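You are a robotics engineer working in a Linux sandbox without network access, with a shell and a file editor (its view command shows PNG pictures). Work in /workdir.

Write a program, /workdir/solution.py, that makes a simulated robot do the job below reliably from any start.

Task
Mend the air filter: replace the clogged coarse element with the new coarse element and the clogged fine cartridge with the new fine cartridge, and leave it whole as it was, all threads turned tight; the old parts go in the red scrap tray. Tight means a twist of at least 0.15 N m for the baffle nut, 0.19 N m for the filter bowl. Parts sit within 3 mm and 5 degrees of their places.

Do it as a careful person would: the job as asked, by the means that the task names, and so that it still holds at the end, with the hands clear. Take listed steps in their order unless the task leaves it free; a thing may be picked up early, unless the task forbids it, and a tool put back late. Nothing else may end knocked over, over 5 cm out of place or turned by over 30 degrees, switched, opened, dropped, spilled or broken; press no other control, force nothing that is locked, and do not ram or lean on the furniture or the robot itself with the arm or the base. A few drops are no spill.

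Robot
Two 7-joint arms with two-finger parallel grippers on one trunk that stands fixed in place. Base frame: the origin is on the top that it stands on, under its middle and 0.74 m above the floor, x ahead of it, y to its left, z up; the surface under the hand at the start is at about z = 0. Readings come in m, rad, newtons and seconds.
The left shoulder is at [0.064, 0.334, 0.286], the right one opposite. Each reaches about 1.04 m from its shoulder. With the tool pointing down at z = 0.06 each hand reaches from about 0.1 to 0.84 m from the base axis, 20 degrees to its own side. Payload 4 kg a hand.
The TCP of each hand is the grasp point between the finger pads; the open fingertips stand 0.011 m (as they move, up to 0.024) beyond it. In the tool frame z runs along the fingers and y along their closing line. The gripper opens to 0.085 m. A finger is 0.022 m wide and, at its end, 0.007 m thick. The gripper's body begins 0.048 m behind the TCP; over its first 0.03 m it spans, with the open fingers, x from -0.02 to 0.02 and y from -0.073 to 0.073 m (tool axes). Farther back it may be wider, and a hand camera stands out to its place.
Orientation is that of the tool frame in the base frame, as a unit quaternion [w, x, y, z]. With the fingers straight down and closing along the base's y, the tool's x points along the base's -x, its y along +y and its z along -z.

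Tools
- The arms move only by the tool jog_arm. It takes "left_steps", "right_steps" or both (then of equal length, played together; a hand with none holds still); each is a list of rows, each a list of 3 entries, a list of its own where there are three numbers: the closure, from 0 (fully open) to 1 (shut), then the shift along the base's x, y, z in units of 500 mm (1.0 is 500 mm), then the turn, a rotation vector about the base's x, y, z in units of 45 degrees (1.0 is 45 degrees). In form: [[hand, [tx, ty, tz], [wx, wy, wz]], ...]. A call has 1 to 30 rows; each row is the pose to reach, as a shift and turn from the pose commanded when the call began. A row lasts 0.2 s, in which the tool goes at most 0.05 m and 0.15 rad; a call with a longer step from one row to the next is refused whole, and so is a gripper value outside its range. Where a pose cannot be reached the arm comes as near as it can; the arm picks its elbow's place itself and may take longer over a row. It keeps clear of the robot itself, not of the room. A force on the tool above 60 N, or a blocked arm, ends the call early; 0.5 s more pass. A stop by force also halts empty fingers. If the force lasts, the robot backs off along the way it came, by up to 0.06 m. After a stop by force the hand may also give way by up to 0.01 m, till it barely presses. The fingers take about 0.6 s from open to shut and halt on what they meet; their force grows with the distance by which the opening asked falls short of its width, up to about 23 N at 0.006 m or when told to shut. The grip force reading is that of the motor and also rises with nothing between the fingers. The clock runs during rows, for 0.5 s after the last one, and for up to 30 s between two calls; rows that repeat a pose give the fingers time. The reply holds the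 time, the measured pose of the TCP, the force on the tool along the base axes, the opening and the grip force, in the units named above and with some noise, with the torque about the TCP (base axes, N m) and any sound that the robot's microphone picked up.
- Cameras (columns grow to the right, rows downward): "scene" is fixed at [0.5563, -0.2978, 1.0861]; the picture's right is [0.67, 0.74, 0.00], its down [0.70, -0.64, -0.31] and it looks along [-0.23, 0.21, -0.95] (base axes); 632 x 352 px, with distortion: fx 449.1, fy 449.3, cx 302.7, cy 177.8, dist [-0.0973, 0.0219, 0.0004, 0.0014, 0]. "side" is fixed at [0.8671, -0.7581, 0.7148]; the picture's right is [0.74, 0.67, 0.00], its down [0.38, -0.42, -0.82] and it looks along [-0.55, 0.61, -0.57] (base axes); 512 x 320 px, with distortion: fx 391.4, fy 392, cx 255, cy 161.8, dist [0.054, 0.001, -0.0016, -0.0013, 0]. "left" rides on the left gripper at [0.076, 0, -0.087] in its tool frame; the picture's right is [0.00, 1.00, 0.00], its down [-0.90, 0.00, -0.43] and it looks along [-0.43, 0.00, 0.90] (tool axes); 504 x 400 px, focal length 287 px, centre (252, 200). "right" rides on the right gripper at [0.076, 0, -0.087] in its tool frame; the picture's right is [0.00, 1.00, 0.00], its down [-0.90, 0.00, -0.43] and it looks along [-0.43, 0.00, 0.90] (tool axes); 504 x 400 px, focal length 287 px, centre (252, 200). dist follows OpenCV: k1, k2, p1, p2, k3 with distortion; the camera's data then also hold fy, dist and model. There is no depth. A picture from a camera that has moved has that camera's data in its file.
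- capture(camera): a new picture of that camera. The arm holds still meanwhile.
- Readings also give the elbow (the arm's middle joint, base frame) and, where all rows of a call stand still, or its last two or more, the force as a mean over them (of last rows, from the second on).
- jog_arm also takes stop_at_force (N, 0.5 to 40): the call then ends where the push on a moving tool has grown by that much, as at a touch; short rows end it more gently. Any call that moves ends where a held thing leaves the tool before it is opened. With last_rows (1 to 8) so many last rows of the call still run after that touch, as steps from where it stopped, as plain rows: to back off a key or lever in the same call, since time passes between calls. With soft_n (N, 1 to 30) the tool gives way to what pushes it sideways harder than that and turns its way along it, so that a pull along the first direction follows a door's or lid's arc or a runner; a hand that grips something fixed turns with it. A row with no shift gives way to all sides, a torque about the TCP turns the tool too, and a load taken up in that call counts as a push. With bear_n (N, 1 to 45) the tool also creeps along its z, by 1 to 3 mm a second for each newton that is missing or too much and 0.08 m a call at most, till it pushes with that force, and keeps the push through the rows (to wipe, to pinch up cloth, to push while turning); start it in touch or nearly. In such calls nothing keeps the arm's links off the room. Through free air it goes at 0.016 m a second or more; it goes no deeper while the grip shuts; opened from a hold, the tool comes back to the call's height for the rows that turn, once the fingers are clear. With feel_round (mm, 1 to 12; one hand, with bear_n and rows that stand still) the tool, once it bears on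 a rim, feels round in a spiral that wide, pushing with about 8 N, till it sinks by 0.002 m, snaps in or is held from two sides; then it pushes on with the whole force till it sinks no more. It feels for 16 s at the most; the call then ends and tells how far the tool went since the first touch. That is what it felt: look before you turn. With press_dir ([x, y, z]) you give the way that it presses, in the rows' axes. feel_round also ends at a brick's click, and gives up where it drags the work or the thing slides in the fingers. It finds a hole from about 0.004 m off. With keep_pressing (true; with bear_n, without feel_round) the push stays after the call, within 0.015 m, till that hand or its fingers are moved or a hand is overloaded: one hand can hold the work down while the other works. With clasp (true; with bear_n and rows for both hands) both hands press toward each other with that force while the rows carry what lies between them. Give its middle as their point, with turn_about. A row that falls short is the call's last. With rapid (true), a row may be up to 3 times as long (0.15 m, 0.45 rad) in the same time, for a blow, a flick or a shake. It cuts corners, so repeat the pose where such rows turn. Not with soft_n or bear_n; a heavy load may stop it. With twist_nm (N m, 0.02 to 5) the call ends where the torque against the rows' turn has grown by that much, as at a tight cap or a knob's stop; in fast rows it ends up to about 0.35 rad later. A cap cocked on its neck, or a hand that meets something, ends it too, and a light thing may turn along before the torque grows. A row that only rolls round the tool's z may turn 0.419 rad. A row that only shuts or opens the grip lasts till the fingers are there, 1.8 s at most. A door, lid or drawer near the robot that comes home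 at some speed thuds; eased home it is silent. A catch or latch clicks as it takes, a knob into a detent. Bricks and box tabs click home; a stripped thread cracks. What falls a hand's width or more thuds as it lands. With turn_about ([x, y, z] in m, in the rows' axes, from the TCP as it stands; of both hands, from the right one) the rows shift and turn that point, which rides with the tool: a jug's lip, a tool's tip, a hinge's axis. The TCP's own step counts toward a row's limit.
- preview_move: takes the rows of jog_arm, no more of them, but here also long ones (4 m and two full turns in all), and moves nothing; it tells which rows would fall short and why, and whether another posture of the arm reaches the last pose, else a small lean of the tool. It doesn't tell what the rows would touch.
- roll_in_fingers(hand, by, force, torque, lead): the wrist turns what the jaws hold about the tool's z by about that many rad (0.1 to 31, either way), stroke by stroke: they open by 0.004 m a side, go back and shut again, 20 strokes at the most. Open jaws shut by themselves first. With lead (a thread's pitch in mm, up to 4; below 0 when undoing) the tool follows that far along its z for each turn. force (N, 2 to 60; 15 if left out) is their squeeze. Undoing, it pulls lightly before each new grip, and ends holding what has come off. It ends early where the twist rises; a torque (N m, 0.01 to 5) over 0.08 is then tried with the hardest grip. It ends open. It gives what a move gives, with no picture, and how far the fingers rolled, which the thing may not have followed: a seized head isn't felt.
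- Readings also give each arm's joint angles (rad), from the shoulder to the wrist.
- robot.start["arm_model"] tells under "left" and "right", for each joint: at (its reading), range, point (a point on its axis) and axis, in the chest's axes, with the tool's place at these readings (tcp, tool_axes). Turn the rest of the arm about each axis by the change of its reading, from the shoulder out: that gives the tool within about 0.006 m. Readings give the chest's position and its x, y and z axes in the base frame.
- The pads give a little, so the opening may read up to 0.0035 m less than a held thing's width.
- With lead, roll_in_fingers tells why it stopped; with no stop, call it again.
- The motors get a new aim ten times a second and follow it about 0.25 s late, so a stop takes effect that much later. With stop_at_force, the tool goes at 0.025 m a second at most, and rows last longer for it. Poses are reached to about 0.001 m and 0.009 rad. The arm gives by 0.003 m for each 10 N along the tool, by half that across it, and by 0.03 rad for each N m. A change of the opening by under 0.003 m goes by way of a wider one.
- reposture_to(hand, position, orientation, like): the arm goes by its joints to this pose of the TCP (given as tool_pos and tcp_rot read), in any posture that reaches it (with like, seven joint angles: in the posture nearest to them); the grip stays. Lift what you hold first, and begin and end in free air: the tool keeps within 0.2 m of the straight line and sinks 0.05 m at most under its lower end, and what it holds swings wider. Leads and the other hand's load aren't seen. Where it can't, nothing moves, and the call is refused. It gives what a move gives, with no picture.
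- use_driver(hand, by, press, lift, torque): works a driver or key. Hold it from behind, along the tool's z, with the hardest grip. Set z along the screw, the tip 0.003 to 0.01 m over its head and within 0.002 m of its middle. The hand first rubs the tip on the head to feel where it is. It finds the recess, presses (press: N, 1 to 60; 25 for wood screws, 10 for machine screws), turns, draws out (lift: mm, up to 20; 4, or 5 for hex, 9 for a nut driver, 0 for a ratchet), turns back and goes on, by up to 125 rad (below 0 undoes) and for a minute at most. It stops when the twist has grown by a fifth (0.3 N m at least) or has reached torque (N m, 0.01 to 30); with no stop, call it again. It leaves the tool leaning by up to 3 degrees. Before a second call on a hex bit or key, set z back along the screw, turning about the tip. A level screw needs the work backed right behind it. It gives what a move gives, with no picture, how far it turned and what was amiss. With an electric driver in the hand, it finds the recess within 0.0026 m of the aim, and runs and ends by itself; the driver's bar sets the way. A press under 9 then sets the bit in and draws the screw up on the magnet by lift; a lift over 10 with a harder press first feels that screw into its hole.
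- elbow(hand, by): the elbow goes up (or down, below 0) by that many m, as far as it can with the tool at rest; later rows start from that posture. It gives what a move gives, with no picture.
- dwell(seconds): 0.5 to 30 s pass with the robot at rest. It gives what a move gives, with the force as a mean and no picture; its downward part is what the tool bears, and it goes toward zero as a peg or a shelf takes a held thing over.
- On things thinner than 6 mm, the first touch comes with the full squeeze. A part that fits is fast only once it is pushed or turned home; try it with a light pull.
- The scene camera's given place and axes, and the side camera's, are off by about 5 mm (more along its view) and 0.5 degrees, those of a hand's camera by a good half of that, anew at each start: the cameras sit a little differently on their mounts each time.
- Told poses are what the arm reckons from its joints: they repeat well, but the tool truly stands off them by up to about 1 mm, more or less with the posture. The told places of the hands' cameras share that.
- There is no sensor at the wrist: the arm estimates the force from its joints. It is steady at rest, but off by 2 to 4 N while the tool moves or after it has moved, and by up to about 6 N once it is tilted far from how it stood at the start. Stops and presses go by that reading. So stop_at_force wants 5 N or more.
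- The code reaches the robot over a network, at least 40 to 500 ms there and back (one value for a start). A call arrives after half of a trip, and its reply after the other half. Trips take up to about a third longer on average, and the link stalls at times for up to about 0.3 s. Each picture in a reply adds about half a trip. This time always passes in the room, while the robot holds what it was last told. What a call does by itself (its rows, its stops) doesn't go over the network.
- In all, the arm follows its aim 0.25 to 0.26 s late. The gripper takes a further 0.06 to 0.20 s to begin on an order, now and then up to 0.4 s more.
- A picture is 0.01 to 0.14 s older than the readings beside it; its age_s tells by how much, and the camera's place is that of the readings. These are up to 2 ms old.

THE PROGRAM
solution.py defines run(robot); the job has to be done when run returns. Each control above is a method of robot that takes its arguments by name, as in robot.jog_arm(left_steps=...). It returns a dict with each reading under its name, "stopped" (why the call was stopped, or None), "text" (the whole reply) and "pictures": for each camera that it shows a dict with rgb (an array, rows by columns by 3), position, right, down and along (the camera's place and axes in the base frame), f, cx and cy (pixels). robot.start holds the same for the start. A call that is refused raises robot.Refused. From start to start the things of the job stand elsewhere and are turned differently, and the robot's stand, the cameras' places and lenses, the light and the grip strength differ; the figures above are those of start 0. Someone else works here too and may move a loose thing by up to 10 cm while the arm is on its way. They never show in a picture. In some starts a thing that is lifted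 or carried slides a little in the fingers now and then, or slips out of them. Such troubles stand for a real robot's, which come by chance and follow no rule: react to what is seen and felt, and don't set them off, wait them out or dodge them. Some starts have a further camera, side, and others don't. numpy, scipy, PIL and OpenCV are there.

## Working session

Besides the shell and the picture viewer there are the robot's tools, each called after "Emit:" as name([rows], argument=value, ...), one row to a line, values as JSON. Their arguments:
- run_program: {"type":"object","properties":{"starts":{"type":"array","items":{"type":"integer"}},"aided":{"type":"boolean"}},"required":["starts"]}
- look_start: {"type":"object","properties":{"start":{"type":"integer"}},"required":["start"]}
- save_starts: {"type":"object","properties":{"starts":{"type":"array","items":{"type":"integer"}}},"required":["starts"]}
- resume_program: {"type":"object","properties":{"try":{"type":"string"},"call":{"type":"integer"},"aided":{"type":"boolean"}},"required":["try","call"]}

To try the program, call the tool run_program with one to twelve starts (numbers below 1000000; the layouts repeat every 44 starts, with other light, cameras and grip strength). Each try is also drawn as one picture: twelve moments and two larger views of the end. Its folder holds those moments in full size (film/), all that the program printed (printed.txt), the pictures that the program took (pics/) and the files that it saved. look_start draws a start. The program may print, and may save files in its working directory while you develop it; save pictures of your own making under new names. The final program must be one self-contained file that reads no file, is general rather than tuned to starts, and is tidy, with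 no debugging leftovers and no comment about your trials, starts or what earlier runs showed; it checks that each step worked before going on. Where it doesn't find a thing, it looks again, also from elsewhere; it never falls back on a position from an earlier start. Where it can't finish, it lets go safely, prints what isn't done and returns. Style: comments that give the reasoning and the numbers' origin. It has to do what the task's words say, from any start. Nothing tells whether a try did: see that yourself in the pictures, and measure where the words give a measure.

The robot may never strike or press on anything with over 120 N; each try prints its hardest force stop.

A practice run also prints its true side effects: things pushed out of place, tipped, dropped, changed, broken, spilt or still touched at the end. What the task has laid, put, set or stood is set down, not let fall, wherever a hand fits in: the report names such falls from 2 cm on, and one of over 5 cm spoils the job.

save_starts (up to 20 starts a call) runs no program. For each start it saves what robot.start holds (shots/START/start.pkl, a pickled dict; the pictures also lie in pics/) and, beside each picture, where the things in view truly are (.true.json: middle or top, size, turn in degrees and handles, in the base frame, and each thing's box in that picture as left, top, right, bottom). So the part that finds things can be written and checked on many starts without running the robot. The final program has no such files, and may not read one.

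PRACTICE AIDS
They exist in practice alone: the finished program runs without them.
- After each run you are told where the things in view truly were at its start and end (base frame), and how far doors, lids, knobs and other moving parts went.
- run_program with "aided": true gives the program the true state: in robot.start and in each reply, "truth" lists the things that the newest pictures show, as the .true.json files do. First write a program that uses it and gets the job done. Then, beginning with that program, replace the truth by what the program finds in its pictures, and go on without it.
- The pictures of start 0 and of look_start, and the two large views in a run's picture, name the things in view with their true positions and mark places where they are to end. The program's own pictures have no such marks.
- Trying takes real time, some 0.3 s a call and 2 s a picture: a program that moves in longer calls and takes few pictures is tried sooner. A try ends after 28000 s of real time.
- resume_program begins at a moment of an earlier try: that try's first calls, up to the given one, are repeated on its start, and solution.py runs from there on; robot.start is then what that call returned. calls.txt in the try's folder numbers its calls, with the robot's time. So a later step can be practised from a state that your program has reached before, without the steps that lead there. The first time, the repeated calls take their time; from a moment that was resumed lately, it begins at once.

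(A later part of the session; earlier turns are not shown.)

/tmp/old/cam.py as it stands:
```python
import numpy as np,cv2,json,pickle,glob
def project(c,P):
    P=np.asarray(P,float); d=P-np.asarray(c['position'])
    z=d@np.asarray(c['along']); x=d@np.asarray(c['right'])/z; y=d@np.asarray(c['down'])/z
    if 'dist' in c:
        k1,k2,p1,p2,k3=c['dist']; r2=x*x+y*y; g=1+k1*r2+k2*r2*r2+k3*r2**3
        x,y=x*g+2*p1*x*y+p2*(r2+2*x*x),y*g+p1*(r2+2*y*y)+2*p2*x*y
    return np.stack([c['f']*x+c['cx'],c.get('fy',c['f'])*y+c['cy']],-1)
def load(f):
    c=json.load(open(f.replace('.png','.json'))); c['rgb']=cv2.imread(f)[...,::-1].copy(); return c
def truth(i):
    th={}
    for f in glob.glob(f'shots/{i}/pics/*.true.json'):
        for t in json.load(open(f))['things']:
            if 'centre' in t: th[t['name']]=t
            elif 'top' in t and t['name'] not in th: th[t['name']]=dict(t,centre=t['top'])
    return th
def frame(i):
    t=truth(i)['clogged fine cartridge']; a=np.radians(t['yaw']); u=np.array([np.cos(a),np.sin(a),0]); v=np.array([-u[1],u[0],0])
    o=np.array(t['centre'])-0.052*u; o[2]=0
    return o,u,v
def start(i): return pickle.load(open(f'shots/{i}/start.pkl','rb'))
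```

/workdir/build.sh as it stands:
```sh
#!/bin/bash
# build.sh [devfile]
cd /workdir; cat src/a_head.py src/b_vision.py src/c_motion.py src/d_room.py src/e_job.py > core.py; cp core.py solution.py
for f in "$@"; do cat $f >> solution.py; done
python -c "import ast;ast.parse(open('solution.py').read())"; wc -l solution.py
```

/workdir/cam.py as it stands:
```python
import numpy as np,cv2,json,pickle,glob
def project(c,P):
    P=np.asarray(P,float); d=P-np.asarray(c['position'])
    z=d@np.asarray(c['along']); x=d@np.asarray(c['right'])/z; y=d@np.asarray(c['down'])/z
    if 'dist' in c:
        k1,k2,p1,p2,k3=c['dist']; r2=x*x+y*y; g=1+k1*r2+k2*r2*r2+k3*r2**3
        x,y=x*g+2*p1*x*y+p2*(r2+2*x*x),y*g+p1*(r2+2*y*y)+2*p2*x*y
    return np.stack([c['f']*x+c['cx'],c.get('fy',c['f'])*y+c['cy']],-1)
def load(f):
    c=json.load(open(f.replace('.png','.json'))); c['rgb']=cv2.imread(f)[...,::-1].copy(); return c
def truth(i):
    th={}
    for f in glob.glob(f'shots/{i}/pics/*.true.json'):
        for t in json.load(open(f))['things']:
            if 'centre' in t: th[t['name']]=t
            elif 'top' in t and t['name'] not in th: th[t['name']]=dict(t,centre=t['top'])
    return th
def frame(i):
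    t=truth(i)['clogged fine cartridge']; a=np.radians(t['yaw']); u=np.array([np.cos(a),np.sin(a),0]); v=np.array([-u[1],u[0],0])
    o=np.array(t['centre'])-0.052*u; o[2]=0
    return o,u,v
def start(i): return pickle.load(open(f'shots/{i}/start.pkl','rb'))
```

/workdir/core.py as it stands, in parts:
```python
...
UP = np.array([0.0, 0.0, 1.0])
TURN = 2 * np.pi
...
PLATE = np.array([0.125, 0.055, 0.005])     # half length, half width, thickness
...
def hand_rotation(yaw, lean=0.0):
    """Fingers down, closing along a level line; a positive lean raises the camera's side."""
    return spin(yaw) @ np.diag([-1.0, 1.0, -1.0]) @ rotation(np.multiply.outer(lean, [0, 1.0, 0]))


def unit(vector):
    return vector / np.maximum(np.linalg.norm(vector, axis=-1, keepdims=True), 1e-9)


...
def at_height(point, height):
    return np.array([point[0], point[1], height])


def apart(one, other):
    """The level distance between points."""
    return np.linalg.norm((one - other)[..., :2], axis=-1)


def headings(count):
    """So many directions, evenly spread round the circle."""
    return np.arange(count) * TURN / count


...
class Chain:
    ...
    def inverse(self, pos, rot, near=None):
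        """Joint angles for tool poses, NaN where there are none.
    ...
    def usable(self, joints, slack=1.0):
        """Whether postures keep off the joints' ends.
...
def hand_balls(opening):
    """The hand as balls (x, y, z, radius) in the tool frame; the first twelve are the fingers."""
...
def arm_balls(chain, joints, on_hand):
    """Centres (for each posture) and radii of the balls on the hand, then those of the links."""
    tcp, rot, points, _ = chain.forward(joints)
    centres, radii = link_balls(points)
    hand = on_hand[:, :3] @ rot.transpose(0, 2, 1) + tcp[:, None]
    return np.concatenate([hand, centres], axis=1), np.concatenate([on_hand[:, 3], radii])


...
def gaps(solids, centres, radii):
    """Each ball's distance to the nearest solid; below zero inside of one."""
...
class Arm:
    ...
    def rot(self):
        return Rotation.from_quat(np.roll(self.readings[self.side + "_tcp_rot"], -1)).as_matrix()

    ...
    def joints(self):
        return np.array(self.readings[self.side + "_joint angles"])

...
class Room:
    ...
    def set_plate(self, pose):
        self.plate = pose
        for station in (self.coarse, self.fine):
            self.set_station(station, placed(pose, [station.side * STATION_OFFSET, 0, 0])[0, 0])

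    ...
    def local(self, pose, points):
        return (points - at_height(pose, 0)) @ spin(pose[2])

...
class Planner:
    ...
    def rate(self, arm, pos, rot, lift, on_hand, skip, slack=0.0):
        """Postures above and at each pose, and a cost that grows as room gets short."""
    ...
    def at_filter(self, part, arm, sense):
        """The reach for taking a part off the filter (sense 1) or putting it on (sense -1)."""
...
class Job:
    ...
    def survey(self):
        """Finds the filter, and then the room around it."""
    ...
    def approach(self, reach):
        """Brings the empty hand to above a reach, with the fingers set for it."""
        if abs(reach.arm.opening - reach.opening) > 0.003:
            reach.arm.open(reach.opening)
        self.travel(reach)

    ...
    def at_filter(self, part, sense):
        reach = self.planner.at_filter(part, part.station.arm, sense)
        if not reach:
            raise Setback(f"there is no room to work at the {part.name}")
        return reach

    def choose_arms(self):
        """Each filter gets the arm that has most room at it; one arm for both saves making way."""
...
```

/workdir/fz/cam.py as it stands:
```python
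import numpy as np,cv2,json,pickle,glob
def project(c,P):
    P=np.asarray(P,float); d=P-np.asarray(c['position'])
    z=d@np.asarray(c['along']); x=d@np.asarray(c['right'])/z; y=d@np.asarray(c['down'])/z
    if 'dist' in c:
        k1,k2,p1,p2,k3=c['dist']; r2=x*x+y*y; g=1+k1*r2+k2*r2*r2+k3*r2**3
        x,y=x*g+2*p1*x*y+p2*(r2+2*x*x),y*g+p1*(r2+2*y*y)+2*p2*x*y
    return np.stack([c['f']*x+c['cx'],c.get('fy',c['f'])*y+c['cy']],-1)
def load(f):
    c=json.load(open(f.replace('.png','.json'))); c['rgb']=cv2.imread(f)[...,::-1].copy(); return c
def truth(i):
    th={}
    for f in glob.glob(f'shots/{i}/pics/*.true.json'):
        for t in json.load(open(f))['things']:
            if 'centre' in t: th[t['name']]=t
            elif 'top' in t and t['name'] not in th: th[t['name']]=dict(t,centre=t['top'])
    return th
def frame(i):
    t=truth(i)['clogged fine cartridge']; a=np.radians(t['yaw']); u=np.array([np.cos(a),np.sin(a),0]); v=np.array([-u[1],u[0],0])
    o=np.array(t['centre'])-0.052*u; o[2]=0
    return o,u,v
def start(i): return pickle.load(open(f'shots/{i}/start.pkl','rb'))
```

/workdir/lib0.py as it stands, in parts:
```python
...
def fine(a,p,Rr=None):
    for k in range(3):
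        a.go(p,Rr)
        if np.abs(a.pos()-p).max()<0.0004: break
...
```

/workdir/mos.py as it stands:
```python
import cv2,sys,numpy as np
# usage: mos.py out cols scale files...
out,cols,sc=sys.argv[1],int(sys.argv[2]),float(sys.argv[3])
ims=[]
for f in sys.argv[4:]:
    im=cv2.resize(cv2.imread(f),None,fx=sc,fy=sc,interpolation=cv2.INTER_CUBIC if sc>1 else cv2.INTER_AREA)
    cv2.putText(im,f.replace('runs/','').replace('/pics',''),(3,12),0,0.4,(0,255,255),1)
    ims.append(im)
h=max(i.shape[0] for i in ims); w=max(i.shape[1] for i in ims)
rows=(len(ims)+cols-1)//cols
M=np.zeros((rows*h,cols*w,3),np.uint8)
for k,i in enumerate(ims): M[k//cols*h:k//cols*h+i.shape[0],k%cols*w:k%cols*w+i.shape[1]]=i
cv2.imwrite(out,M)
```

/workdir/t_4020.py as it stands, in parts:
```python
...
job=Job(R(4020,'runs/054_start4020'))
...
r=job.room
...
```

```bash
cd /workdir && sed -n 140,330p src/a_head.py; sed -n 270,332p src/d_room.py
```

```text
def spin(angle):
    """Rotation (or a stack of rotations) about the vertical."""
    return rotation(np.multiply.outer(angle, UP))


def hand_rotation(yaw, lean=0.0):
    """Fingers down, closing along a level line; a positive lean raises the camera's side."""
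    return spin(yaw) @ np.diag([-1.0, 1.0, -1.0]) @ rotation(np.multiply.outer(lean, [0, 1.0, 0]))


def unit(vector):
    return vector / np.maximum(np.linalg.norm(vector, axis=-1, keepdims=True), 1e-9)


def frame_along(axis):
    """A right-handed frame whose z is the given axis."""
    side = unit(np.cross(UP if abs(axis[2]) < 0.9 else [1.0, 0, 0], axis))
    return np.stack([side, np.cross(axis, side), axis], axis=1)


def grid(*ranges):
    return np.array(list(itertools.product(*ranges)), float)


def at_height(point, height):
    return np.array([point[0], point[1], height])


def apart(one, other):
    """The level distance between points."""
    return np.linalg.norm((one - other)[..., :2], axis=-1)


def headings(count):
    """So many directions, evenly spread round the circle."""
    return np.arange(count) * TURN / count


def round_about(point, bearing, out, height):
    """Points at these bearings and level distances from a point, and these heights."""
    return (at_height(point, 0) + out[:, None] * spin(bearing)[:, :, 0]
            + np.multiply.outer(height, UP))


def placed(poses, points):
    """Points given in a thing's own frame, for each of its poses (x, y, yaw) on the bench."""
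    poses = np.atleast_2d(poses)
    shift = np.pad(poses[:, :2], ((0, 0), (0, 1)))
    return np.atleast_2d(points) @ spin(poses[:, 2]).transpose(0, 2, 1) + shift[:, None]


def rectangle(half_x, half_y, height, count=12):
    along = np.linspace(-1, 1, count)
    rim = np.vstack([grid(along, (-1, 1)), grid((-1, 1), along[1:-1])])
    return np.column_stack([rim * [half_x, half_y], np.full(len(rim), height)])


def climb(score, start, step, halvings=4):
    """Pattern search for the best score near start. Returns the score and where it is."""
    best, step = np.array(start, float), np.array(step, float)
    moves = grid(*[(0, -1, 1) if size else (0,) for size in step])
    for _ in range(halvings + 1):
        for _ in range(12):
            scores = score(best + moves * step)
            choice = np.argmax(scores)
            best += moves[choice] * step
            if choice == 0:
                break
        step /= 2
    return scores[choice], best


class Chain:
    """One arm's kinematics, for many postures at once."""

    def __init__(self, start, side):
        model = start["arm_model"][side]
        chest, origin = np.array(start["chest axes"]).T, np.array(start["chest position"])
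        self.zero = np.array(model["at"])
        self.low, self.high = np.array(model["range"]).T
        self.points = np.array(model["point"]) @ chest.T + origin
        self.axes = unit(np.array(model["axis"]) @ chest.T)
        self.tcp = chest @ model["tcp"] + origin
        self.rot = rotation(rotation_vector(chest @ np.array(model["tool_axes"]).T))
        self.skews = [np.cross(np.eye(3), axis) for axis in self.axes]

    def forward(self, joints):
        """The TCP, the tool's axes, and each joint's point and axis."""
        change = (np.atleast_2d(joints) - self.zero)[:, :, None, None]
        rot, shift = np.tile(np.eye(3), (len(change), 1, 1)), np.zeros((len(change), 3))
        points, axes = [], []
        for k, skew in enumerate(self.skews):
            points.append(rot @ self.points[k] + shift)
            axes.append(rot @ self.axes[k])
            rot = rot @ (np.eye(3) + np.sin(change[:, k]) * skew
                         + (1 - np.cos(change[:, k])) * (skew @ skew))
            shift = points[-1] - rot @ self.points[k]
        return rot @ self.tcp + shift, rot @ self.rot, np.stack(points, 1), np.stack(axes, 1)

    def inverse(self, pos, rot, near=None):
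        """Joint angles for tool poses, NaN where there are none.

        The third joint, which swings the elbow, is held: at zero (elbow up) or as in near.
        """
        pos, rot = np.reshape(pos, (-1, 3)), np.reshape(rot, (-1, 3, 3))
        count = max(len(pos), len(rot))
        pos, rot = np.broadcast_to(pos, (count, 3)), np.broadcast_to(rot, (count, 3, 3))
        if near is None:
            joints = np.tile([0, 0.6, 0, 1.8, 0, 0.74, 0], (count, 1))
            out = pos - 0.3 * rot[:, :, 2] - self.points[0]
            joints[:, 0] = np.arctan2(out[:, 1], out[:, 0]) * np.sign(self.axes[0, 2])
            twist = self.forward(joints)[1].transpose(0, 2, 1) @ rot
            sense = np.sign(self.axes[6] @ self.rot[:, 2])
            joints[:, 6] = sense * np.arctan2(twist[:, 1, 0] - twist[:, 0, 1],
                                              twist[:, 0, 0] + twist[:, 1, 1])
        else:
            joints = np.array(np.broadcast_to(near, (count, 7)))
        for _ in range(25):
            tcp, tool, points, axes = self.forward(joints)
            error = np.hstack([pos - tcp, 0.3 * rotation_vector(rot @ tool.transpose(0, 2, 1))])
            if np.abs(error).max() < 1e-4:
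                break
            slopes = np.concatenate([np.cross(axes, tcp[:, None] - points), 0.3 * axes], axis=2)
            slopes[:, 2] = 0
            step = np.linalg.solve(slopes @ slopes.transpose(0, 2, 1) + 1e-4 * np.eye(7),
                                   slopes @ error[..., None])[..., 0]
            joints += step / np.maximum(1, 2 * np.abs(step).max(axis=1, keepdims=True))
        if near is None:
            joints = (joints + np.pi) % TURN - np.pi
        joints[np.abs(error).max(axis=1) > 1e-3] = np.nan
        return joints

    def usable(self, joints, slack=1.0):
        """Whether postures keep off the joints' ends.

        The wrist's roll gets the widest berth: near its end the arm swings the elbow out instead.
        """
        berth = slack * np.array([0.15, 0.1, 0, 0.03, 0.9, 0.1, 0.6])
        stretch = slack * np.array([0, 0, 0, 0.2, 0, 0, 0])
        return ((joints > self.low + berth + stretch) & (joints < self.high - berth)).all(axis=-1)


def hand_balls(opening):
    """The hand as balls (x, y, z, radius) in the tool frame; the first twelve are the fingers."""
    tip = np.interp(opening, [0.03, 0.05, 0.07, 0.085], [0.023, 0.0205, 0.016, 0.011])
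    knuckle = np.interp(opening, [0, 0.085], [0.032, 0.075])
    sides = (-1, 1)
    balls = [(x * 0.006, y * (opening / 2 + 0.0065), tip - back, 0.0065)
             for back in (0.006, 0.018, 0.030) for x in sides for y in sides]
    balls += [(x * 0.007, y * (reach - 0.014), z, 0.014) for x in sides for y in sides
              for reach, z in ((knuckle, -0.028), (knuckle / 2 + 0.036, -0.052), (0.068, -0.076))]
    balls += [(0, y * 0.02, -0.068, 0.022) for y in sides]                          # palm
    balls += [(0, 0, z, 0.04) for z in (-0.115, -0.15, -0.19, -0.23, -0.27)]        # body
    balls += [(0.08, 0, -0.095, 0.023), (0.05, 0, -0.1, 0.02), (-0.04, 0, -0.097, 0.023)]  # camera
    balls += [(0.056, y, -0.15, 0.026) for y in (-0.025, 0, 0.025)]                 # wrist camera
    return np.array(balls)


def link_balls(points):
    """Centres and radii of balls along the upper arm and the forearm."""
    share = np.linspace(0, 1, 8)[:, None]
    upper = points[:, None, 1] + share[1:] * (points[:, None, 3] - points[:, None, 1])
    fore = points[:, None, 3] + share[1:] * (points[:, None, 5] - points[:, None, 3])
    return np.concatenate([upper, fore], axis=1), np.repeat([0.06, 0.055], 7)


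def arm_balls(chain, joints, on_hand):
    """Centres (for each posture) and radii of the balls on the hand, then those of the links."""
    tcp, rot, points, _ = chain.forward(joints)
    centres, radii = link_balls(points)
    hand = on_hand[:, :3] @ rot.transpose(0, 2, 1) + tcp[:, None]
    return np.concatenate([hand, centres], axis=1), np.concatenate([on_hand[:, 3], radii])


# The robot's mast as rods (one end, the other end, radius): its foot, neck, pole, head and bracket.
MAST = [((0, 0, 0), (0, 0, 0.035), 0.053), ((0, 0, 0.035), (0, 0, 0.075), 0.04),
        ((0, 0, 0.11), (-0.155, 0, 0.74), 0.027), ((-0.15, 0, 0.78), (-0.12, 0, 0.86), 0.055),
        *[((-0.1, y, 0.1), (0.062, y, 0.1), 0.016) for y in (-0.016, 0, 0.016)]]


def column(chain):
    """An arm's column and shoulder, as rods."""
    shoulder = at_height(chain.points[0], chain.points[1, 2])
    return [(at_height(shoulder, 0), shoulder, 0.049), (shoulder - 0.05 * UP, shoulder, 0.064)]

        turns = sense * np.array([2.75, 2.35, 1.95, 1.55, 1.0] if kind.pitch else [0.0])
        return self.sweep(arm, at_height(station.centre, kind.seat + kind.grip), lift,
                          kind.width + 0.018, (station,), turns)

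    def from_above(self, part, arm, foot):
        """The reach for taking a standing part with two grips that cross."""
        kind = part.kind
        options = [self.sweep(arm, foot + kind.grip * UP, HOVER - kind.grip, kind.width + spare,
                              (part,), (1.57, -1.57, 1.0, -1.0)) for spare in (0.024, 0.014)]
        options = [reach for reach in options if reach]
        return min(options, key=lambda reach: reach.cost - 80 * reach.opening, default=None)

    def ways(self, part, cramped):
        """The ways of holding a part: the leans, yaws and rolls that will do, and points on it.

        In a cramped place the hand may be rolled round a lying part, and a bowl taken by its plug.
        """
        kind, heading = part.kind, np.arctan2(part.axis[1], part.axis[0])
        leans = (0, 0.3, -0.3, 0.6, -0.6, 0.8, -0.8, 1.0) + cramped * (-1.0,)
        if not part.lying:
            return [(leans, headings(24), [0], [part.foot + (kind.grip - PINCH) * UP])]
        shares = (1, 0.7, 1.3) + cramped * (0.4, 1.6)
        rolls = (0,) + cramped * (-0.45, -0.25, 0.25, 0.45)
        # One end may be propped up, but a grip as low as for a level part does no harm.
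        foot = at_height(part.foot, self.room.floor(part.middle) + kind.radius)
        axis = at_height(part.axis, 0)
        points = foot + np.outer(shares, axis * min(kind.height / 2, 0.04))
        ways = [(leans, [yaw], rolls, points) for yaw in (heading, heading + np.pi)]
        if kind is not BOWL:        # end to end, if it has rolled against something
            points = points[0] + np.outer((0, 0.005, -0.005), np.cross(UP, axis))
            ways.append((leans, [heading - np.pi / 2, heading + np.pi / 2], [0], points))
        elif cramped:
            ways.append(([0], [heading, heading + np.pi], rolls + (-0.7, 0.7),
                         [foot + PLUG_GRIP * axis - 0.005 * UP]))
        return ways

    def spoiled(self, part, pos, rot, span, opening):
        """Which poses would strike a part with the palm, or grip the tray's wall along with it."""
        balls = np.vstack([hand_balls(span)[:4], hand_balls(opening)])
        centres = balls[:, :3] @ rot.transpose(0, 2, 1) + pos[:, None]
        body = drum(part.foot, part.axis, part.kind.radius, part.kind.height, 0.002)
        tips = centres[:, :8]
        beyond = self.room.in_tray(tips) != self.room.in_tray(part.middle)
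        return ((gaps([body], centres[:, 16:], balls[16:, 3]) < 0).any(axis=1)
                | (beyond & (tips[..., 2] < TRAY[2] + 0.008)).any(axis=1))

    def grasps(self, part, arm, cramped):
        """The best reach for each way of holding a part as it stands or lies, at each lean."""
        kind, level, reaches = part.kind, self.room.floor(part.middle), []
        # The solids are padded. Where the part itself is, there must be room for a finger as well.
        balls = part_balls(kind, part.foot, part.axis)
        room = gaps(self.furniture((part,)), balls[:, :3], balls[:, 3]).min()
        slack = np.clip(0.006 - room, 0, 0.016)
        for *angles, points in self.ways(part, cramped):
            lean, yaw, roll, which = grid(*angles, range(len(points))).T
            rot = rotation(np.outer(roll, part.axis)) @ hand_rotation(yaw, lean)
            pos = np.array(points)[which.astype(int)]
            # The pads end 6 mm past the point, and their corners stay 3 mm above the floor.
            lowest = level + 0.003 + 0.006 * np.cos(lean) + 0.012 * np.abs(np.sin(lean))
            pos[:, 2] = np.maximum(pos[:, 2], lowest)
            pos -= PINCH * rot[:, :, 2]
            # Into a cramped place the hand comes along its fingers, else straight down.
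            way_out = -rot[:, :, 2] if cramped else UP[None]
```

```bash
cd /workdir && cat >> t_4020.py <<'EOF'
r.set_plate(p0)
arm=job.arms[0]; pl=job.planner
print([a.chain.points[:2] for a in job.arms])
part=r.coarse_bowl; kind=part.kind; st=part.station
lift = max(st.pin[1] - kind.seat, kind.height - kind.grip + 0.021) + 0.02
pos=at_height(st.centre,kind.seat+kind.grip); rot=hand_rotation(headings(32)); ob=hand_balls(kind.width+0.018)
post,cost=pl.rate(arm,pos,rot,lift*UP,ob,(st,))
solids=pl.solids(arm,(st,))
for k in range(32):
    j=arm.chain.inverse(pos,rot[k]); j2=arm.chain.inverse(pos+lift*UP,rot[k],j)
    c,rad=arm_balls(arm.chain,np.vstack([j,j2]),ob); rad[len(ob):]+=0.005 * (7 - np.abs(np.arange(-6, 8)))
    g=np.array([gaps([s],c,rad) for s in solids]); i=np.unravel_index(np.argmin(g),g.shape)
    print(k,'%.2f'%cost[k],arm.chain.usable(j),j[0,6].round(2),'gap %.3f'%g.min(),'solid',i[0],'/',len(solids),'hi' if i[1] else 'lo','ball',i[2],'/',len(ob))
EOF
python t_4020.py | tail -35
```

```text
[array([[0.06 , 0.33 , 0.158],
       [0.065, 0.333, 0.286]]), array([[ 0.06 , -0.33 ,  0.158],
       [ 0.059, -0.335,  0.286]])]
0 inf [ True] 1.73 gap -0.009 solid 28 / 29 lo ball 34 / 37
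1 inf [ True] 1.54 gap -0.016 solid 28 / 29 lo ball 34 / 37
2 inf [ True] 1.34 gap -0.018 solid 28 / 29 lo ball 34 / 37
3 inf [ True] 1.14 gap -0.028 solid 28 / 29 hi ball 31 / 37
4 inf [ True] 0.95 gap -0.033 solid 28 / 29 hi ball 31 / 37
5 inf [ True] 0.75 gap -0.031 solid 28 / 29 hi ball 31 / 37
6 inf [ True] 0.55 gap -0.023 solid 28 / 29 hi ball 31 / 37
7 inf [ True] 0.36 gap -0.017 solid 28 / 29 lo ball 36 / 37
8 inf [ True] 0.16 gap -0.013 solid 28 / 29 lo ball 36 / 37
9 inf [ True] -0.04 gap -0.005 solid 28 / 29 lo ball 36 / 37
10 2.44 [ True] -0.23 gap 0.004 solid 28 / 29 hi ball 22 / 37
11 3.24 [ True] -0.43 gap 0.000 solid 28 / 29 hi ball 22 / 37
12 3.28 [ True] -0.62 gap 0.000 solid 28 / 29 hi ball 22 / 37
13 inf [ True] -0.82 gap -0.000 solid 28 / 29 hi ball 16 / 37
14 2.90 [ True] -1.02 gap 0.002 solid 28 / 29 hi ball 16 / 37
15 1.88 [ True] -1.21 gap 0.008 solid 28 / 29 hi ball 16 / 37
16 1.55 [ True] -1.41 gap 0.010 solid 23 / 29 lo ball 19 / 37
17 1.69 [ True] -1.61 gap 0.009 solid 23 / 29 lo ball 19 / 37
18 1.63 [ True] -1.8 gap 0.012 solid 28 / 29 hi ball 33 / 37
19 2.25 [ True] -2.0 gap 0.008 solid 28 / 29 hi ball 33 / 37
20 2.58 [ True] -2.2 gap 0.007 solid 28 / 29 hi ball 33 / 37
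21 2.51 [ True] -2.39 gap 0.007 solid 28 / 29 hi ball 33 / 37
22 inf [False] -2.59 gap 0.010 solid 28 / 29 hi ball 33 / 37
23 inf [False] -2.78 gap 0.014 solid 28 / 29 hi ball 33 / 37
24 inf [False] -2.98 gap 0.020 solid 28 / 29 hi ball 13 / 37
25 inf [False] 3.11 gap 0.011 solid 28 / 29 hi ball 13 / 37
26 inf [False] 2.91 gap 0.004 solid 28 / 29 hi ball 13 / 37
27 inf [False] 2.71 gap 0.000 solid 28 / 29 hi ball 13 / 37
28 inf [False] 2.52 gap 0.000 solid 28 / 29 hi ball 13 / 37
29 inf [ True] 2.32 gap -0.000 solid 28 / 29 hi ball 19 / 37
30 2.76 [ True] 2.12 gap 0.002 solid 28 / 29 hi ball 19 / 37
31 inf [ True] 1.93 gap -0.000 solid 28 / 29 lo ball 34 / 37
```

```bash
cd /workdir && cat mock.py && ls runs | tail -5 && ls -d runs/*start16 runs/*start60 runs/*start104 2>/dev/null; for d in runs/*; do s=${d##*start}; if [ $((s%44)) = 16 ]; then echo $d; cat $d/printed.txt | head -5; fi; done; ls shots | wc -l
```

```text
import sys,time,traceback,os
os.environ['OMP_NUM_THREADS']='1';os.environ['OPENBLAS_NUM_THREADS']='1'
import numpy as np, cam, core
from core import *
class Refused(Exception): pass
class Mock:
    Refused=Refused
    def __init__(s,i):
        s.start=cam.start(i); s.i=i; s.T=cam.truth(i); s.o,s.u,s.v=cam.frame(i)
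        s.ch={h:Chain(s.start,h) for h in('left','right')}
        s.q={h:np.array(s.start[h+'_joint angles']) for h in s.ch}
        s.aim={h:[x[0] for x in s.ch[h].forward(s.q[h])[:2]] for h in s.ch}
        s.op={h:0.085 for h in s.ch}; s.held={h:None for h in s.ch}; s.t=0; s.n=0; s.log=[]; s.maxq3=0; s.repost=0; s.falls=[]; s.grips=0
        C,F=s.o-0.052*s.u,s.o+0.052*s.u
        def P(kind,xy,st,on): return dict(kind=kind,foot=at_height(xy,kind.seat if on else 0),st=st,on=on,rise=0.,axis=UP.copy())
        s.P={"coarse filter's bowl":P(BOWL,C,C,1),"fine filter's bowl":P(BOWL,F,F,1),'baffle nut':P(NUT,C,C,1),'clogged element':P(ELEMENT,C,C,1),'clogged cartridge':P(CARTRIDGE,F,F,1),
             'new element':P(ELEMENT,s.T['new coarse element']['centre'],C,0),'new cartridge':P(CARTRIDGE,s.T['new fine cartridge']['centre'],F,0)}
        s.tray=np.r_[s.T['red scrap tray']['centre'][:2],np.arctan2(s.u[1],s.u[0])] if 'red scrap tray' in s.T else np.r_[(s.o+0.26*s.u)[:2],np.arctan2(s.u[1],s.u[0])]
    def reply(s,stopped=None):
        r=dict(stopped=stopped,text='',t=s.t); s.n+=1
        for h in s.ch:
            p,R=(x[0] for x in s.ch[h].forward(s.q[h])[:2])
            r[h+'_tool_pos']=p.tolist(); r[h+'_tcp_rot']=np.roll(Rotation.from_matrix(R).as_quat(),1).tolist(); r[h+'_joint angles']=s.q[h].tolist(); r[h+'_opening']=s.op[h]; r[h+'_contact_force']=[0,0,0]
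        return r
    def ik(s,h,pos,rot):
        q=s.q[h].copy(); ch=s.ch[h]
        for _ in range(30):
            t,R,pts,ax=(x[0] for x in ch.forward(q))
            e=np.r_[pos-t,rotation_vector(rot@R.T)]
            if np.abs(e).max()<2e-5: break
            J=np.hstack([np.cross(ax,t-pts),ax]).T
            d=J.T@np.linalg.solve(J@J.T+1e-5*np.eye(6),e); q+=d/max(1,np.abs(d).max()/0.1)
            q=np.clip(q,ch.low,ch.high)
        s.q[h]=q; s.maxq3=max(s.maxq3,abs(q[2]))
    def pose(s,h): return [x[0] for x in s.ch[h].forward(s.q[h])[:2]]
    def grip(s,h,c):
        want=0.085*(1-c); p,R=s.pose(h)
        if s.held[h]:
            if want>s.op[h]:
                P=s.held[h][0]; s.held[h]=None; k=P['kind']; a=P['axis']; mid=P['foot']+a*k.height/2
                if mid[2]<0.06:
                    st=abs(a[2])>0.7; a=np.sign(1 if k.reversible else a[2])*UP if st else unit(at_height(a,0)); z=s.floor(mid)+(k.height/2 if st else k.radius)
                    s.falls.append(mid[2]-z); P['axis']=a; P['foot']=at_height(mid,z)-a*k.height/2
            else: return
        for n,P in s.P.items():
            k=P['kind']; tip=p+0.017*R[:,2]; d=tip-P['foot']; al=d@P['axis']; w=k.height if abs(P['axis']@R[:,1])>0.7 else k.width
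            if np.linalg.norm(d-al*P['axis'])<0.014 and 0<al<k.height+0.004 and want<w<s.op[h]+0.001:
                s.held[h]=(P,(P['foot']-p)@R,P['axis']@R); s.op[h]=w; s.grips+=1; return
        s.op[h]=want
    def floor(s,f): return 0.004 if (np.abs(((f-at_height(s.tray,0))@spin(s.tray[2]))[:2])<TRAY[:2]).all() else 0
    def support(s,P):
        f=P['foot']; k=P['kind']; a=P['axis']
        if np.linalg.norm((f-P['st'])[:2])<0.01: return k.seat+k.travel+max(0,-a[2])*k.height
        return s.floor(f)+max(0,-a[2])*k.height+k.radius*np.sqrt(max(0,1-a[2]**2))
    def jog_arm(s,left_steps=None,right_steps=None,stop_at_force=None,twist_nm=None,bear_n=None,feel_round=None):
        h='left' if left_steps else 'right'; rows=left_steps or right_steps
        if not 1<=len(rows)<=30: raise Refused('rows %d'%len(rows))
        p0,R0=s.aim[h]; lp,lR=p0,R0; tg=[]
        for c,t,w in rows:
            p,R=p0+0.5*np.array(t),rotation(np.array(w)*np.pi/4)@R0; rv=rotation_vector(R@lR.T)
            roll=np.linalg.norm(np.cross(rv,R[:,2]))<0.01
            if np.linalg.norm(p-lp)>0.05 or np.linalg.norm(rv)>(0.419 if roll else 0.15) or not 0<=c<=1: raise Refused('step too long %.3f %.3f'%(np.linalg.norm(p-lp),np.linalg.norm(rv)))
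            tg.append((c,p,R)); lp,lR=p,R
        s.t+=0.8
        for c,p,R in tg:
            cp,cR=s.pose(h); s.t+=max(0.2,np.linalg.norm(p-cp)/0.025 if stop_at_force else 0); stop=None; o=s.op[h]
            H=s.held[h]
            if H:
                P=H[0]; k=P['kind']; turn=rotation_vector(R@cR.T)[2]; foot=p+R@H[1]
                if k.pitch and np.linalg.norm((foot-P['st'])[:2])<0.01 and not P['on'] and P['foot'][2]<k.seat+k.travel+0.0005 and turn<-0.01: P['on']=1; P['rise']=k.travel
                if k.pitch and P['on']:
                    P['rise']+=turn*k.pitch/TURN
                    if P['rise']<0:
                        P['rise']=0
                        if twist_nm: stop='the torque grew by the amount asked'
                    if P['rise']>k.travel: P['on']=0
                    p=at_height(p,k.seat+P['rise']-(R@H[1])[2])
                else:
                    P['foot']=foot; P['axis']=R@H[2]; z=s.support(P)
                    if foot[2]<z:
                        p=p+(z-foot[2])*UP
                        if stop_at_force: stop='the force on the tool changed by as much as was asked'
                P['foot']=p+R@H[1]
            s.ik(h,p,R); s.grip(h,c); s.t+=abs(s.op[h]-o)*12
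            s.log.append((h,s.q['left'].copy(),s.q['right'].copy()))
            if stop: s.aim[h]=s.pose(h); return s.reply(stop)
        s.aim[h]=[p,R] if np.linalg.norm(s.pose(h)[0]-tg[-1][1])<0.0001 else list(tg[-1][1:])
        return s.reply()
    def reposture_to(s,hand,position,orientation,like):
        s.q[hand]=np.array(like); s.aim[hand]=s.pose(hand); s.t+=5; s.repost+=1
        if s.held[hand]: p,R=s.aim[hand]; s.held[hand][0]['foot']=p+R@s.held[hand][1]; s.held[hand][0]['axis']=R@s.held[hand][2]
        return s.reply()
    def roll_in_fingers(s,hand,by,force,torque):
        s.grip(hand,1); P=s.held[hand][0]; P['rise']-=by*P['kind'].pitch/TURN; s.t+=16; s.grip(hand,0.3); t=P['rise']<=0; P['rise']=max(P['rise'],0); s.aim[hand]=s.pose(hand)
        return s.reply('the twist at the wrist rose to the torque asked for' if t else None)
    def dwell(s,seconds): s.t+=seconds; return s.reply()
    def capture(s,camera): s.t+=0.5; return dict(pictures={camera:s.start['pictures'][camera]})
Room.note_clutter=lambda *a: None
class MJob(Job):
    live=False
    def view(s,c,p):
        if not s.live: s.V=getattr(s,'V',{}); s.V[c]=super().view(c,p)
        return s.V[c]
    def prepare(s):
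        s.survey(); s.live=True; m=s.robot; r=s.room
        s.seen=(r.tray is not None,r.new_element.place,r.new_cartridge.place,r.leaflet is not None,round(float(r.bin_score),2),r.extent.round(2).tolist())
        s.perr=np.r_[1000*(r.plate[:2]-m.o[:2]),np.degrees((r.plate[2]-np.arctan2(m.u[1],m.u[0])+np.pi)%TURN-np.pi)].round()
        r.set_plate(np.r_[m.o[:2],np.arctan2(m.u[1],m.u[0])])
        s.choose_arms(); s.approach(s.at_filter(r.coarse_bowl,1)); s.spot_tray(0)
        for p in (r.new_element,r.new_cartridge): s.spot_part(p,0)
    def spot_tray(s,v):
        if not s.live: return super().spot_tray(v)
        s.room.tray=s.robot.tray.copy(); return True
    def look_around(s,reach,skip=None): return s
    def shows(s,p): return True
    def look(s,c): s.robot.t+=0.5; return s.V['scene']
    def check_tray(s,v): pass
    def spot_part(s,part,v,near=0):
        if not s.live: return super().spot_part(part,v,near)
        part.foot=s.robot.P[part.name]['foot'].copy(); part.axis=s.robot.P[part.name]['axis'].copy(); part.sure=True
        if part.kind.reversible and part.axis[2]<-0.5: part.turn_over()
        part.place="tray" if s.room.in_tray(part.middle) else "bench"; return True
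    def attempt(s,step,*a):
        t=s.robot.t; c=time.process_time(); ok=super().attempt(step,*a); s.times=getattr(s,'times',[])+[(round(s.robot.t-t),round(time.process_time()-c))]; return ok
if __name__=='__main__':
    for i in eval(sys.argv[1]):
        m=Mock(i); j=MJob(m); c=time.process_time()
        try: j.run()
        except Exception: traceback.print_exc()
        print('==',i,'t %.0f calls %d cpu %.0f q3 %.2f rep %d'%(m.t,m.n,time.process_time()-c,m.maxq3,m.repost),[x.arm and x.arm.side for x in (j.room.coarse,j.room.fine)],getattr(j,'perr',0),getattr(j,'seen',0),getattr(j,'times',0) if len(sys.argv)>2 else '',flush=True)
054_start4021
054_start4022
054_start4023
054_start4024
054_start4025
runs/022_start16
runs/025_start16
runs/022_start16
Setback: the baffle nut slipped out of the fingers
Setback: stopped in row 6 (left hand): it sank and bears again, or is held from two sides; the commanded pose is now the measured one
Setback: the fingers shut to 0.000 m, not on the new cartridge
Setback: the new cartridge slipped out of the fingers
Setback: no hand can get at the new cartridge
runs/025_start16
Setback: the baffle nut slipped out of the fingers
Setback: the new cartridge slipped out of the fingers
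Both inserts are replaced, all threads are tight, the old parts are in the tray.
t 971 calls 338
runs/033_start2216
[157] the coarse filter's bowl is nowhere to be seen; [218] the coarse filter's bowl is nowhere to be seen; [284] the coarse filter's bowl is nowhere to be seen; [345] the coarse filter's bowl is nowhere to be seen; 14 D 54 17 D FAIL530
runs/041_start2260
[241] the coarse filter's bowl is nowhere to be seen; 16 D 23 19 D 27 18 D 20 D 60 D 238 D 21
runs/042_start2260
{'left_tool_pos': [0.3562, 0.0325, 0.34], 'left_joint angles': [0.777, 0.26, -0.009, 1.447, 0.0, 1.435, -0.002], 'left_elbow': [0.141, 0.2579, 0.692], 'right_tool_pos': [-0.1895, -0.2264, 0.43], 'right_joint angles': [2.594, -0.101, -0.126, 1.559, -0.016, 1.679, -1.021], 'right_elbow': [0.1, -0.3481, 0.7041]}
t: 565.0
left_tool_pos: [0.3562, 0.0325, 0.34]
left_tcp_rot: [0.001, 0.924, -0.382, 0.0]
left_contact_force: [0.2, -0.3, 2.7]
runs/043_start2260
[113] the fingers shut to 0.008 m, not on the fine filter's bowl; [296] the fine filter's bowl is nowhere to be seen; [357] the left hand fell short of [-0.007 -0.066  0.039]; 18 D 84 D 108 D 26 D 23 D 361 D 95
runs/043_start2304
[86] the left hand fell short of [ 0.369 -0.034  0.087]; [276] the fine filter's bowl is nowhere to be seen; [353] no hand can get at the fine filter's bowl; [358] no hand can get at the fine filter's bowl; [363] no hand can get at the fine filter's bowl; 16 D 23 D 17 D 97 17 D 51 D 27 D FAIL389
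runs/045_start3052
Setback: the baffle nut is stuck
Setback: the baffle nut does not get tight
Both inserts are replaced, all threads are tight, the old parts are in the tray.
t 1400 calls 475
runs/046_start3052
Setback: the baffle nut is stuck
Setback: the coarse filter's bowl does not go onto its place
Both inserts are replaced, all threads are tight, the old parts are in the tray.
t 1089 calls 394
runs/050_start2216
S S S Both inserts are replaced, all threads are tight, the old parts are scrapped.
t 1094 calls 407 drops 2
runs/052_start2260
S S Both inserts are replaced, all threads are tight, the old parts are scrapped.
t 1025 calls 359 drops 1
runs/054_start4020
Setback: there is no room to work at the coarse filter's bowl
Setback: there is no room to work at the coarse filter's bowl
Setback: there is no room to work at the coarse filter's bowl
Setback: there is no room to work at the coarse filter's bowl
Setback: there is no room to work at the coarse filter's bowl
49
```

Emit:
save_starts(starts=[11016,11060,11104,11148,11192,11236,11280,11324,11368,11412,11456,11500])

```text
shots/11016: start.pkl, pics/000_scene.true.json, pics/000_right.true.json, pics/000_left.true.json, pics/000_side.true.json
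shots/11060: start.pkl, pics/000_scene.true.json, pics/000_right.true.json, pics/000_left.true.json, pics/000_side.true.json
shots/11104: start.pkl, pics/000_scene.true.json, pics/000_right.true.json, pics/000_left.true.json, pics/000_side.true.json
shots/11148: start.pkl, pics/000_scene.true.json, pics/000_right.true.json, pics/000_left.true.json, pics/000_side.true.json
shots/11192: start.pkl, pics/000_scene.true.json, pics/000_right.true.json, pics/000_left.true.json, pics/000_side.true.json
shots/11236: start.pkl, pics/000_scene.true.json, pics/000_right.true.json, pics/000_left.true.json, pics/000_side.true.json
shots/11280: start.pkl, pics/000_scene.true.json, pics/000_right.true.json, pics/000_left.true.json, pics/000_side.true.json
shots/11324: start.pkl, pics/000_scene.true.json, pics/000_right.true.json, pics/000_left.true.json, pics/000_side.true.json
shots/11368: start.pkl, pics/000_scene.true.json, pics/000_right.true.json, pics/000_left.true.json, pics/000_side.true.json
shots/11412: start.pkl, pics/000_scene.true.json, pics/000_right.true.json, pics/000_left.true.json, pics/000_side.true.json
shots/11456: start.pkl, pics/000_scene.true.json, pics/000_right.true.json, pics/000_left.true.json, pics/000_side.true.json
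shots/11500: start.pkl, pics/000_scene.true.json, pics/000_right.true.json, pics/000_left.true.json, pics/000_side.true.json
```

```bash
cd /workdir && cat > t_fm.py <<'EOF'
"""first map on saved starts"""
import os; os.environ['OMP_NUM_THREADS']='1'; os.environ['OPENBLAS_NUM_THREADS']='1'
import cam,core,numpy as np,glob,sys,multiprocessing
from core import *
cv2.setNumThreads(1)
np.set_printoptions(precision=2,suppress=True)
class Moved(Exception): pass
class R:
    Refused=Moved
    def __init__(s,i): s.start=cam.start(i)
    def capture(s,camera): return {'pictures':{camera:s.start['pictures'][camera]}}
    def __getattr__(s,n): raise KeyError('moved')
def one(i):
    job=Job(R(i)); r=job.room
    try: job.survey()
    except KeyError: return '%d (%d) PLATE NOT SEEN'%(i,i%44)
    o,u,v=cam.frame(i%44); T=cam.truth(i%44)
    err=np.r_[1000*(r.plate[:2]-o[:2]),np.degrees((r.plate[2]-np.arctan2(u[1],u[0])+np.pi)%TURN-np.pi)].round()
    job.choose_arms()
    c=[job.planner.at_filter(b,b.station.arm,1) for b in (r.coarse_bowl,r.fine_bowl)]
    e=[round(1000*float(apart(p.middle,np.array(T[n]['centre'])))) if p.place!='lost' and n in T else None for p,n in ((r.new_element,'new coarse element'),(r.new_cartridge,'new fine cartridge'))]
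    lf=None if r.leaflet is None else np.r_[r.local(r.plate,at_height(r.leaflet,0))[:2],(r.leaflet[2]-r.plate[2]+np.pi)%TURN-np.pi]
    bn=None if r.bin is None else r.local(r.plate,at_height(r.bin,0))[:2]
    tr=None if r.tray is None else r.local(r.plate,at_height(r.tray,0))[:2]
    return '%d (%d) err %s %s cost %s parts %s leaf %s bin %s %.2f tray %s ext %s'%(i,i%44,err,r.coarse.arm.side[0]+r.fine.arm.side[0],[x and round(float(x.cost),1) for x in c],e,lf,bn,r.bin_score,tr,r.extent.ravel())
if __name__=='__main__':
    with multiprocessing.Pool(2) as P:
        for l in P.imap(one,eval(sys.argv[1])): print(l,flush=True)
EOF
time python t_fm.py '[16,4020]+list(range(11016,11501,44))'
```

```text
16 (16) err [ 1.  4. -1.] ll cost [4.0, 1.4] parts [12, 8] leaf [-0.13  0.18 -0.1 ] bin [-0.46  0.4 ] 0.62 tray [0.26 0.01] ext [-0.61 -0.31  0.6   0.53]
4020 (16) err [-1. -7. -0.] ll cost [None, 1.4] parts [6, 22] leaf [-0.13  0.2  -0.19] bin [-0.45  0.44] 0.82 tray [0.26 0.01] ext [-0.61 -0.31  0.6   0.54]
11016 (16) err [ -7. -13.  -0.] ll cost [None, 1.4] parts [19, 15] leaf [-0.13  0.19 -0.1 ] bin [-0.47  0.41] 0.62 tray [0.26 0.  ] ext [-0.6  -0.32  0.6   0.54]
11060 (16) err [-11.  -4.  -0.] ll cost [None, 1.4] parts [14, 12] leaf [-0.13  0.18 -0.11] bin [-0.46  0.41] 0.62 tray [0.26 0.01] ext [-0.6  -0.33  0.59  0.53]
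11104 (16) err [-6. -5.  1.] ll cost [None, 1.4] parts [14, 9] leaf [-0.13  0.19 -0.16] bin [-0.45  0.42] 0.62 tray [0.27 0.01] ext [-0.61 -0.32  0.59  0.52]
11148 (16) err [ 6. -6.  0.] ll cost [4.8, 1.4] parts [5, 5] leaf [-0.13  0.19 -0.15] bin [-0.45  0.41] 0.62 tray [0.26 0.01] ext [-0.6  -0.31  0.6   0.53]
11192 (16) err [  1. -12.   0.] ll cost [None, 1.4] parts [15, 9] leaf [-0.13  0.19 -0.14] bin [-0.46  0.41] 0.62 tray [0.26 0.01] ext [-0.6  -0.31  0.59  0.53]
11236 (16) err [ 4. 10.  0.] ll cost [2.7, 1.4] parts [5, 12] leaf [-0.13  0.18 -0.12] bin [-0.46  0.4 ] 0.62 tray [0.26 0.01] ext [-0.61 -0.31  0.59  0.53]
11280 (16) err [-2. -3.  1.] ll cost [5.4, 1.4] parts [6, 5] leaf [-0.12  0.19 -0.12] bin [-0.45  0.42] 0.62 tray [0.26 0.  ] ext [-0.6  -0.32  0.6   0.54]
11324 (16) err [ 6. -5.  0.] ll cost [4.6, 1.4] parts [2, 4] leaf [-0.12  0.19 -0.11] bin [-0.45  0.41] 0.62 tray [0.26 0.  ] ext [-0.6  -0.32  0.6   0.52]
11368 (16) err [ 6.  6. -1.] ll cost [3.0, 1.5] parts [8, 13] leaf [-0.14  0.19 -0.08] bin [-0.48  0.39] 0.62 tray [0.26 0.01] ext [-0.6  -0.33  0.6   0.53]
11412 (16) err [ 3. -1.  0.] ll cost [4.4, 1.4] parts [4, 2] leaf [-0.13  0.19 -0.15] bin [-0.46  0.41] 0.62 tray [0.26 0.  ] ext [-0.6  -0.32  0.6   0.53]
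11456 (16) err [5. 2. 1.] ll cost [3.4, 1.4] parts [7, 8] leaf [-0.12  0.19 -0.12] bin [-0.46  0.4 ] 0.62 tray [0.26 0.01] ext [-0.61 -0.32  0.59  0.53]
11500 (16) err [13.  2.  0.] ll cost [2.6, 1.4] parts [11, 14] leaf [-0.12  0.19 -0.11] bin [-0.45  0.41] 0.40 tray [0.26 0.01] ext [-0.6  -0.32  0.59  0.52]
real	0m28.610s
user	0m50.789s
sys	0m2.750s
```

```bash
cd /workdir && cat > dev_margin.py <<'EOF'


def run(robot):
    job = Job(robot); job.survey(); room = job.room
    room.set_plate(np.array([0.15, -0.18, np.pi / 2]))
    job.choose_arms()
    reach = job.at_filter(room.coarse_bowl, 1); job.approach(reach); arm = reach.arm
    print(arm.pos, arm.joints.round(2), job.arms[1].joints.round(2))
    for c in ("scene", "side", "left"): robot.capture(camera=c)
    way = unit(at_height(job.arms[1].chain.points[0] - arm.pos, 0))
    yaw0 = np.arctan2(-reach.rot[0, 1], reach.rot[1, 1]); print('yaw', yaw0 / TURN * 32)
    for z in (0.197, 0.15, 0.12):
      for k in (10, 12, 14, 16, 18, 20):
        turn = (k * TURN / 32 - yaw0 + np.pi) % TURN - np.pi
        rows = [[float(arm.closure), ((d * way + (z - arm.pos[2]) * UP) / 0.5).tolist(), [0, 0, float(turn / (np.pi / 4))]] for d in np.arange(0, 0.05, 0.004)]
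        r = robot.preview_move(left_steps=rows)
        print(z, k, r["text"][:260].replace("\n", " "))
EOF
./build.sh dev_margin.py
```

```text
2346 solution.py
```

Emit:
run_program(starts=[4020])

```text
start 4020: the program ran to its end; ended at 23 s after 33 calls; force stops 0; side effects: none; picture: runs/057_start4020/film.png
truly, at the start (base frame, m): new coarse element middle [0.259, -0.229, 0.017], turned 135.0 degrees; new fine cartridge middle [0.262, -0.388, 0.028], turned -74.0 degrees; baffle nut middle [0.15, -0.232, 0.102], turned 90.0 degrees; filter bowl middle [0.15, -0.232, 0.109], turned 90.0 degrees; filter bowl middle [0.15, -0.128, 0.109], turned 90.0 degrees; clogged coarse element middle [0.15, -0.232, 0.079], turned 90.0 degrees; clogged fine cartridge middle [0.15, -0.128, 0.09], turned 90.0 degrees; red scrap tray top [0.145, 0.08, 0.004], turned 90.0 degrees; red scrap tray middle [0.145, 0.08, 0.018], turned 90.0 degrees
truly, at the end (base frame, m): new coarse element middle [0.259, -0.229, 0.017], turned 135.0 degrees; new fine cartridge middle [0.262, -0.388, 0.028], turned -74.0 degrees; baffle nut middle [0.15, -0.232, 0.102], turned 90.0 degrees; filter bowl middle [0.15, -0.232, 0.109], turned 90.0 degrees; filter bowl middle [0.15, -0.128, 0.109], turned 90.0 degrees; clogged coarse element middle [0.15, -0.232, 0.079], turned 90.0 degrees; clogged fine cartridge middle [0.15, -0.128, 0.09], turned 90.0 degrees; red scrap tray top [0.145, 0.08, 0.004], turned 90.0 degrees; filter leaflet middle [-0.13, -0.298, 0.133], turned 83.0 degrees; red scrap tray middle [0.145, 0.08, 0.018], turned 90.0 degrees; parts bin middle [-0.25, -0.64, 0.063], turned 93.0 degrees
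w 6: the arm would meet the other arm; short by 0.006 m and 0.0 rad; no clear posture reaches the last pose from here)
0.15 12 left hand would fall short: row 5, 6, 7, 8, 9, 10, 11, 12, 13 (row 5: the arm would meet the robot's body; short by 0.006 m and 0.0 rad; no clear posture reaches the last pose from here)
0.15 14 left hand would fall short: row 5, 6, 7, 8, 9, 10, 11, 12, 13 (row 5: the arm would meet the robot's body; short by 0.005 m and 0.0 rad; no clear posture reaches the last pose from here)
0.15 16 left hand would fall short: row 10, 11, 12, 13 (row 10: the arm would meet the robot's body; short by 0.007 m and 0.0 rad; no clear posture reaches the last pose from here)
0.15 18 left hand would fall short: row 9, 10, 11, 12, 13 (row 9: the arm would meet the robot's body; short by 0.006 m and 0.0 rad; no clear posture reaches the last pose from here; it does with the tool turned by [-0.244, 0.105, 0.0] rad about the base axes)
0.15 20 left hand would fall short: row 8, 9, 10, 11, 12, 13 (row 8: the arm would meet the other arm; short by 0.004 m and 0.0 rad; no clear posture reaches the last pose from here; it does with the tool turned by [-0.192, 0.192, 0.0] rad about the base axes)
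0.12 10 left hand would fall short: row 6, 7, 8, 9, 10, 11, 12, 13 (row 6: the arm would meet the other arm; short by 0.004 m and 0.0 rad; no clear posture reaches the last pose from here)
0.12 12 left hand would fall short: row 4, 5, 6, 7, 8, 9, 10, 11, 12, 13 (row 4: the arm would meet the robot's body; short by 0.003 m and 0.0 rad; no clear posture reaches the last pose from here)
0.12 14 left hand would fall short: row 5, 6, 7, 8, 9, 10, 11, 12, 13 (row 5: the arm would meet the robot's body; short by 0.005 m and 0.0 rad; no clear posture reaches the last pose from here)
0.12 16 left hand would fall short: row 10, 11, 12, 13 (row 10: the arm would meet the robot's body; short by 0.007 m and 0.0 rad; no clear posture reaches the last pose from here)
0.12 18 left hand would fall short: row 9, 10, 11, 12, 13 (row 9: the arm would meet the robot's body; short by 0.006 m and 0.0 rad; no clear posture reaches the last pose from here; it does with the tool turned by [-0.244, 0.105, 0.0] rad about the base axes)
0.12 20 left hand would fall short: row 8, 9, 10, 11, 12, 13 (row 8: the arm would meet the robot's body; short by 0.003 m and 0.0 rad; no clear posture reaches the last pose from here; it does with the tool turned by [-0.192, 0.192, 0.0] rad about the base axes)
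```

```bash
cd /workdir && head -2 runs/057_start4020/printed.txt; grep -o '^0\.[0-9]* [0-9]* left hand would fall short: row [0-9]*' runs/057_start4020/printed.txt | awk '{printf "%s k%s %dmm; ", $1,$2,($NF-1)*4}'; python mos.py v/m.png 3 1 runs/057_start4020/pics/00[5-7]*.png; ls runs/057_start4020/pics
```

```text
[ 0.1496 -0.232   0.1964] [ 1.85  0.83  0.92  1.22 -0.64  1.38 -0.98] [-2.04  0.27  0.08  1.12 -0.02  1.76 -1.58]
yaw 16.0
0.197 k10 24mm; 0.197 k12 12mm; 0.197 k14 16mm; 0.197 k16 28mm; 0.197 k18 32mm; 0.197 k20 28mm; 0.15 k10 20mm; 0.15 k12 16mm; 0.15 k14 16mm; 0.15 k16 36mm; 0.15 k18 32mm; 0.15 k20 28mm; 0.12 k10 20mm; 0.12 k12 12mm; 0.12 k14 16mm; 0.12 k16 36mm; 0.12 k18 32mm; 0.12 k20 28mm; 000_left.json
000_left.png
000_right.json
000_right.png
000_scene.json
000_scene.png
000_side.json
000_side.png
001_scene.json
001_scene.png
002_right.json
002_right.png
003_left.json
003_left.png
004_side.json
004_side.png
016_scene.json
016_scene.png
017_side.json
017_side.png
018_left.json
018_left.png[ WARN:0@0.009] global loadsave.cpp:275 findDecoder imread_('runs/057_start4020/pics/00[5-7]*.png'): can't open/read file: check file path/integrity
Traceback (most recent call last):
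  File "/workdir/mos.py", line 6, in <module>
    im=cv2.resize(cv2.imread(f),None,fx=sc,fy=sc,interpolation=cv2.INTER_CUBIC if sc>1 else cv2.INTER_AREA)
cv2.error: OpenCV(4.12.0) /io/opencv/modules/imgproc/src/resize.cpp:4208: error: (-215:Assertion failed) !ssize.empty() in function 'resize'
```

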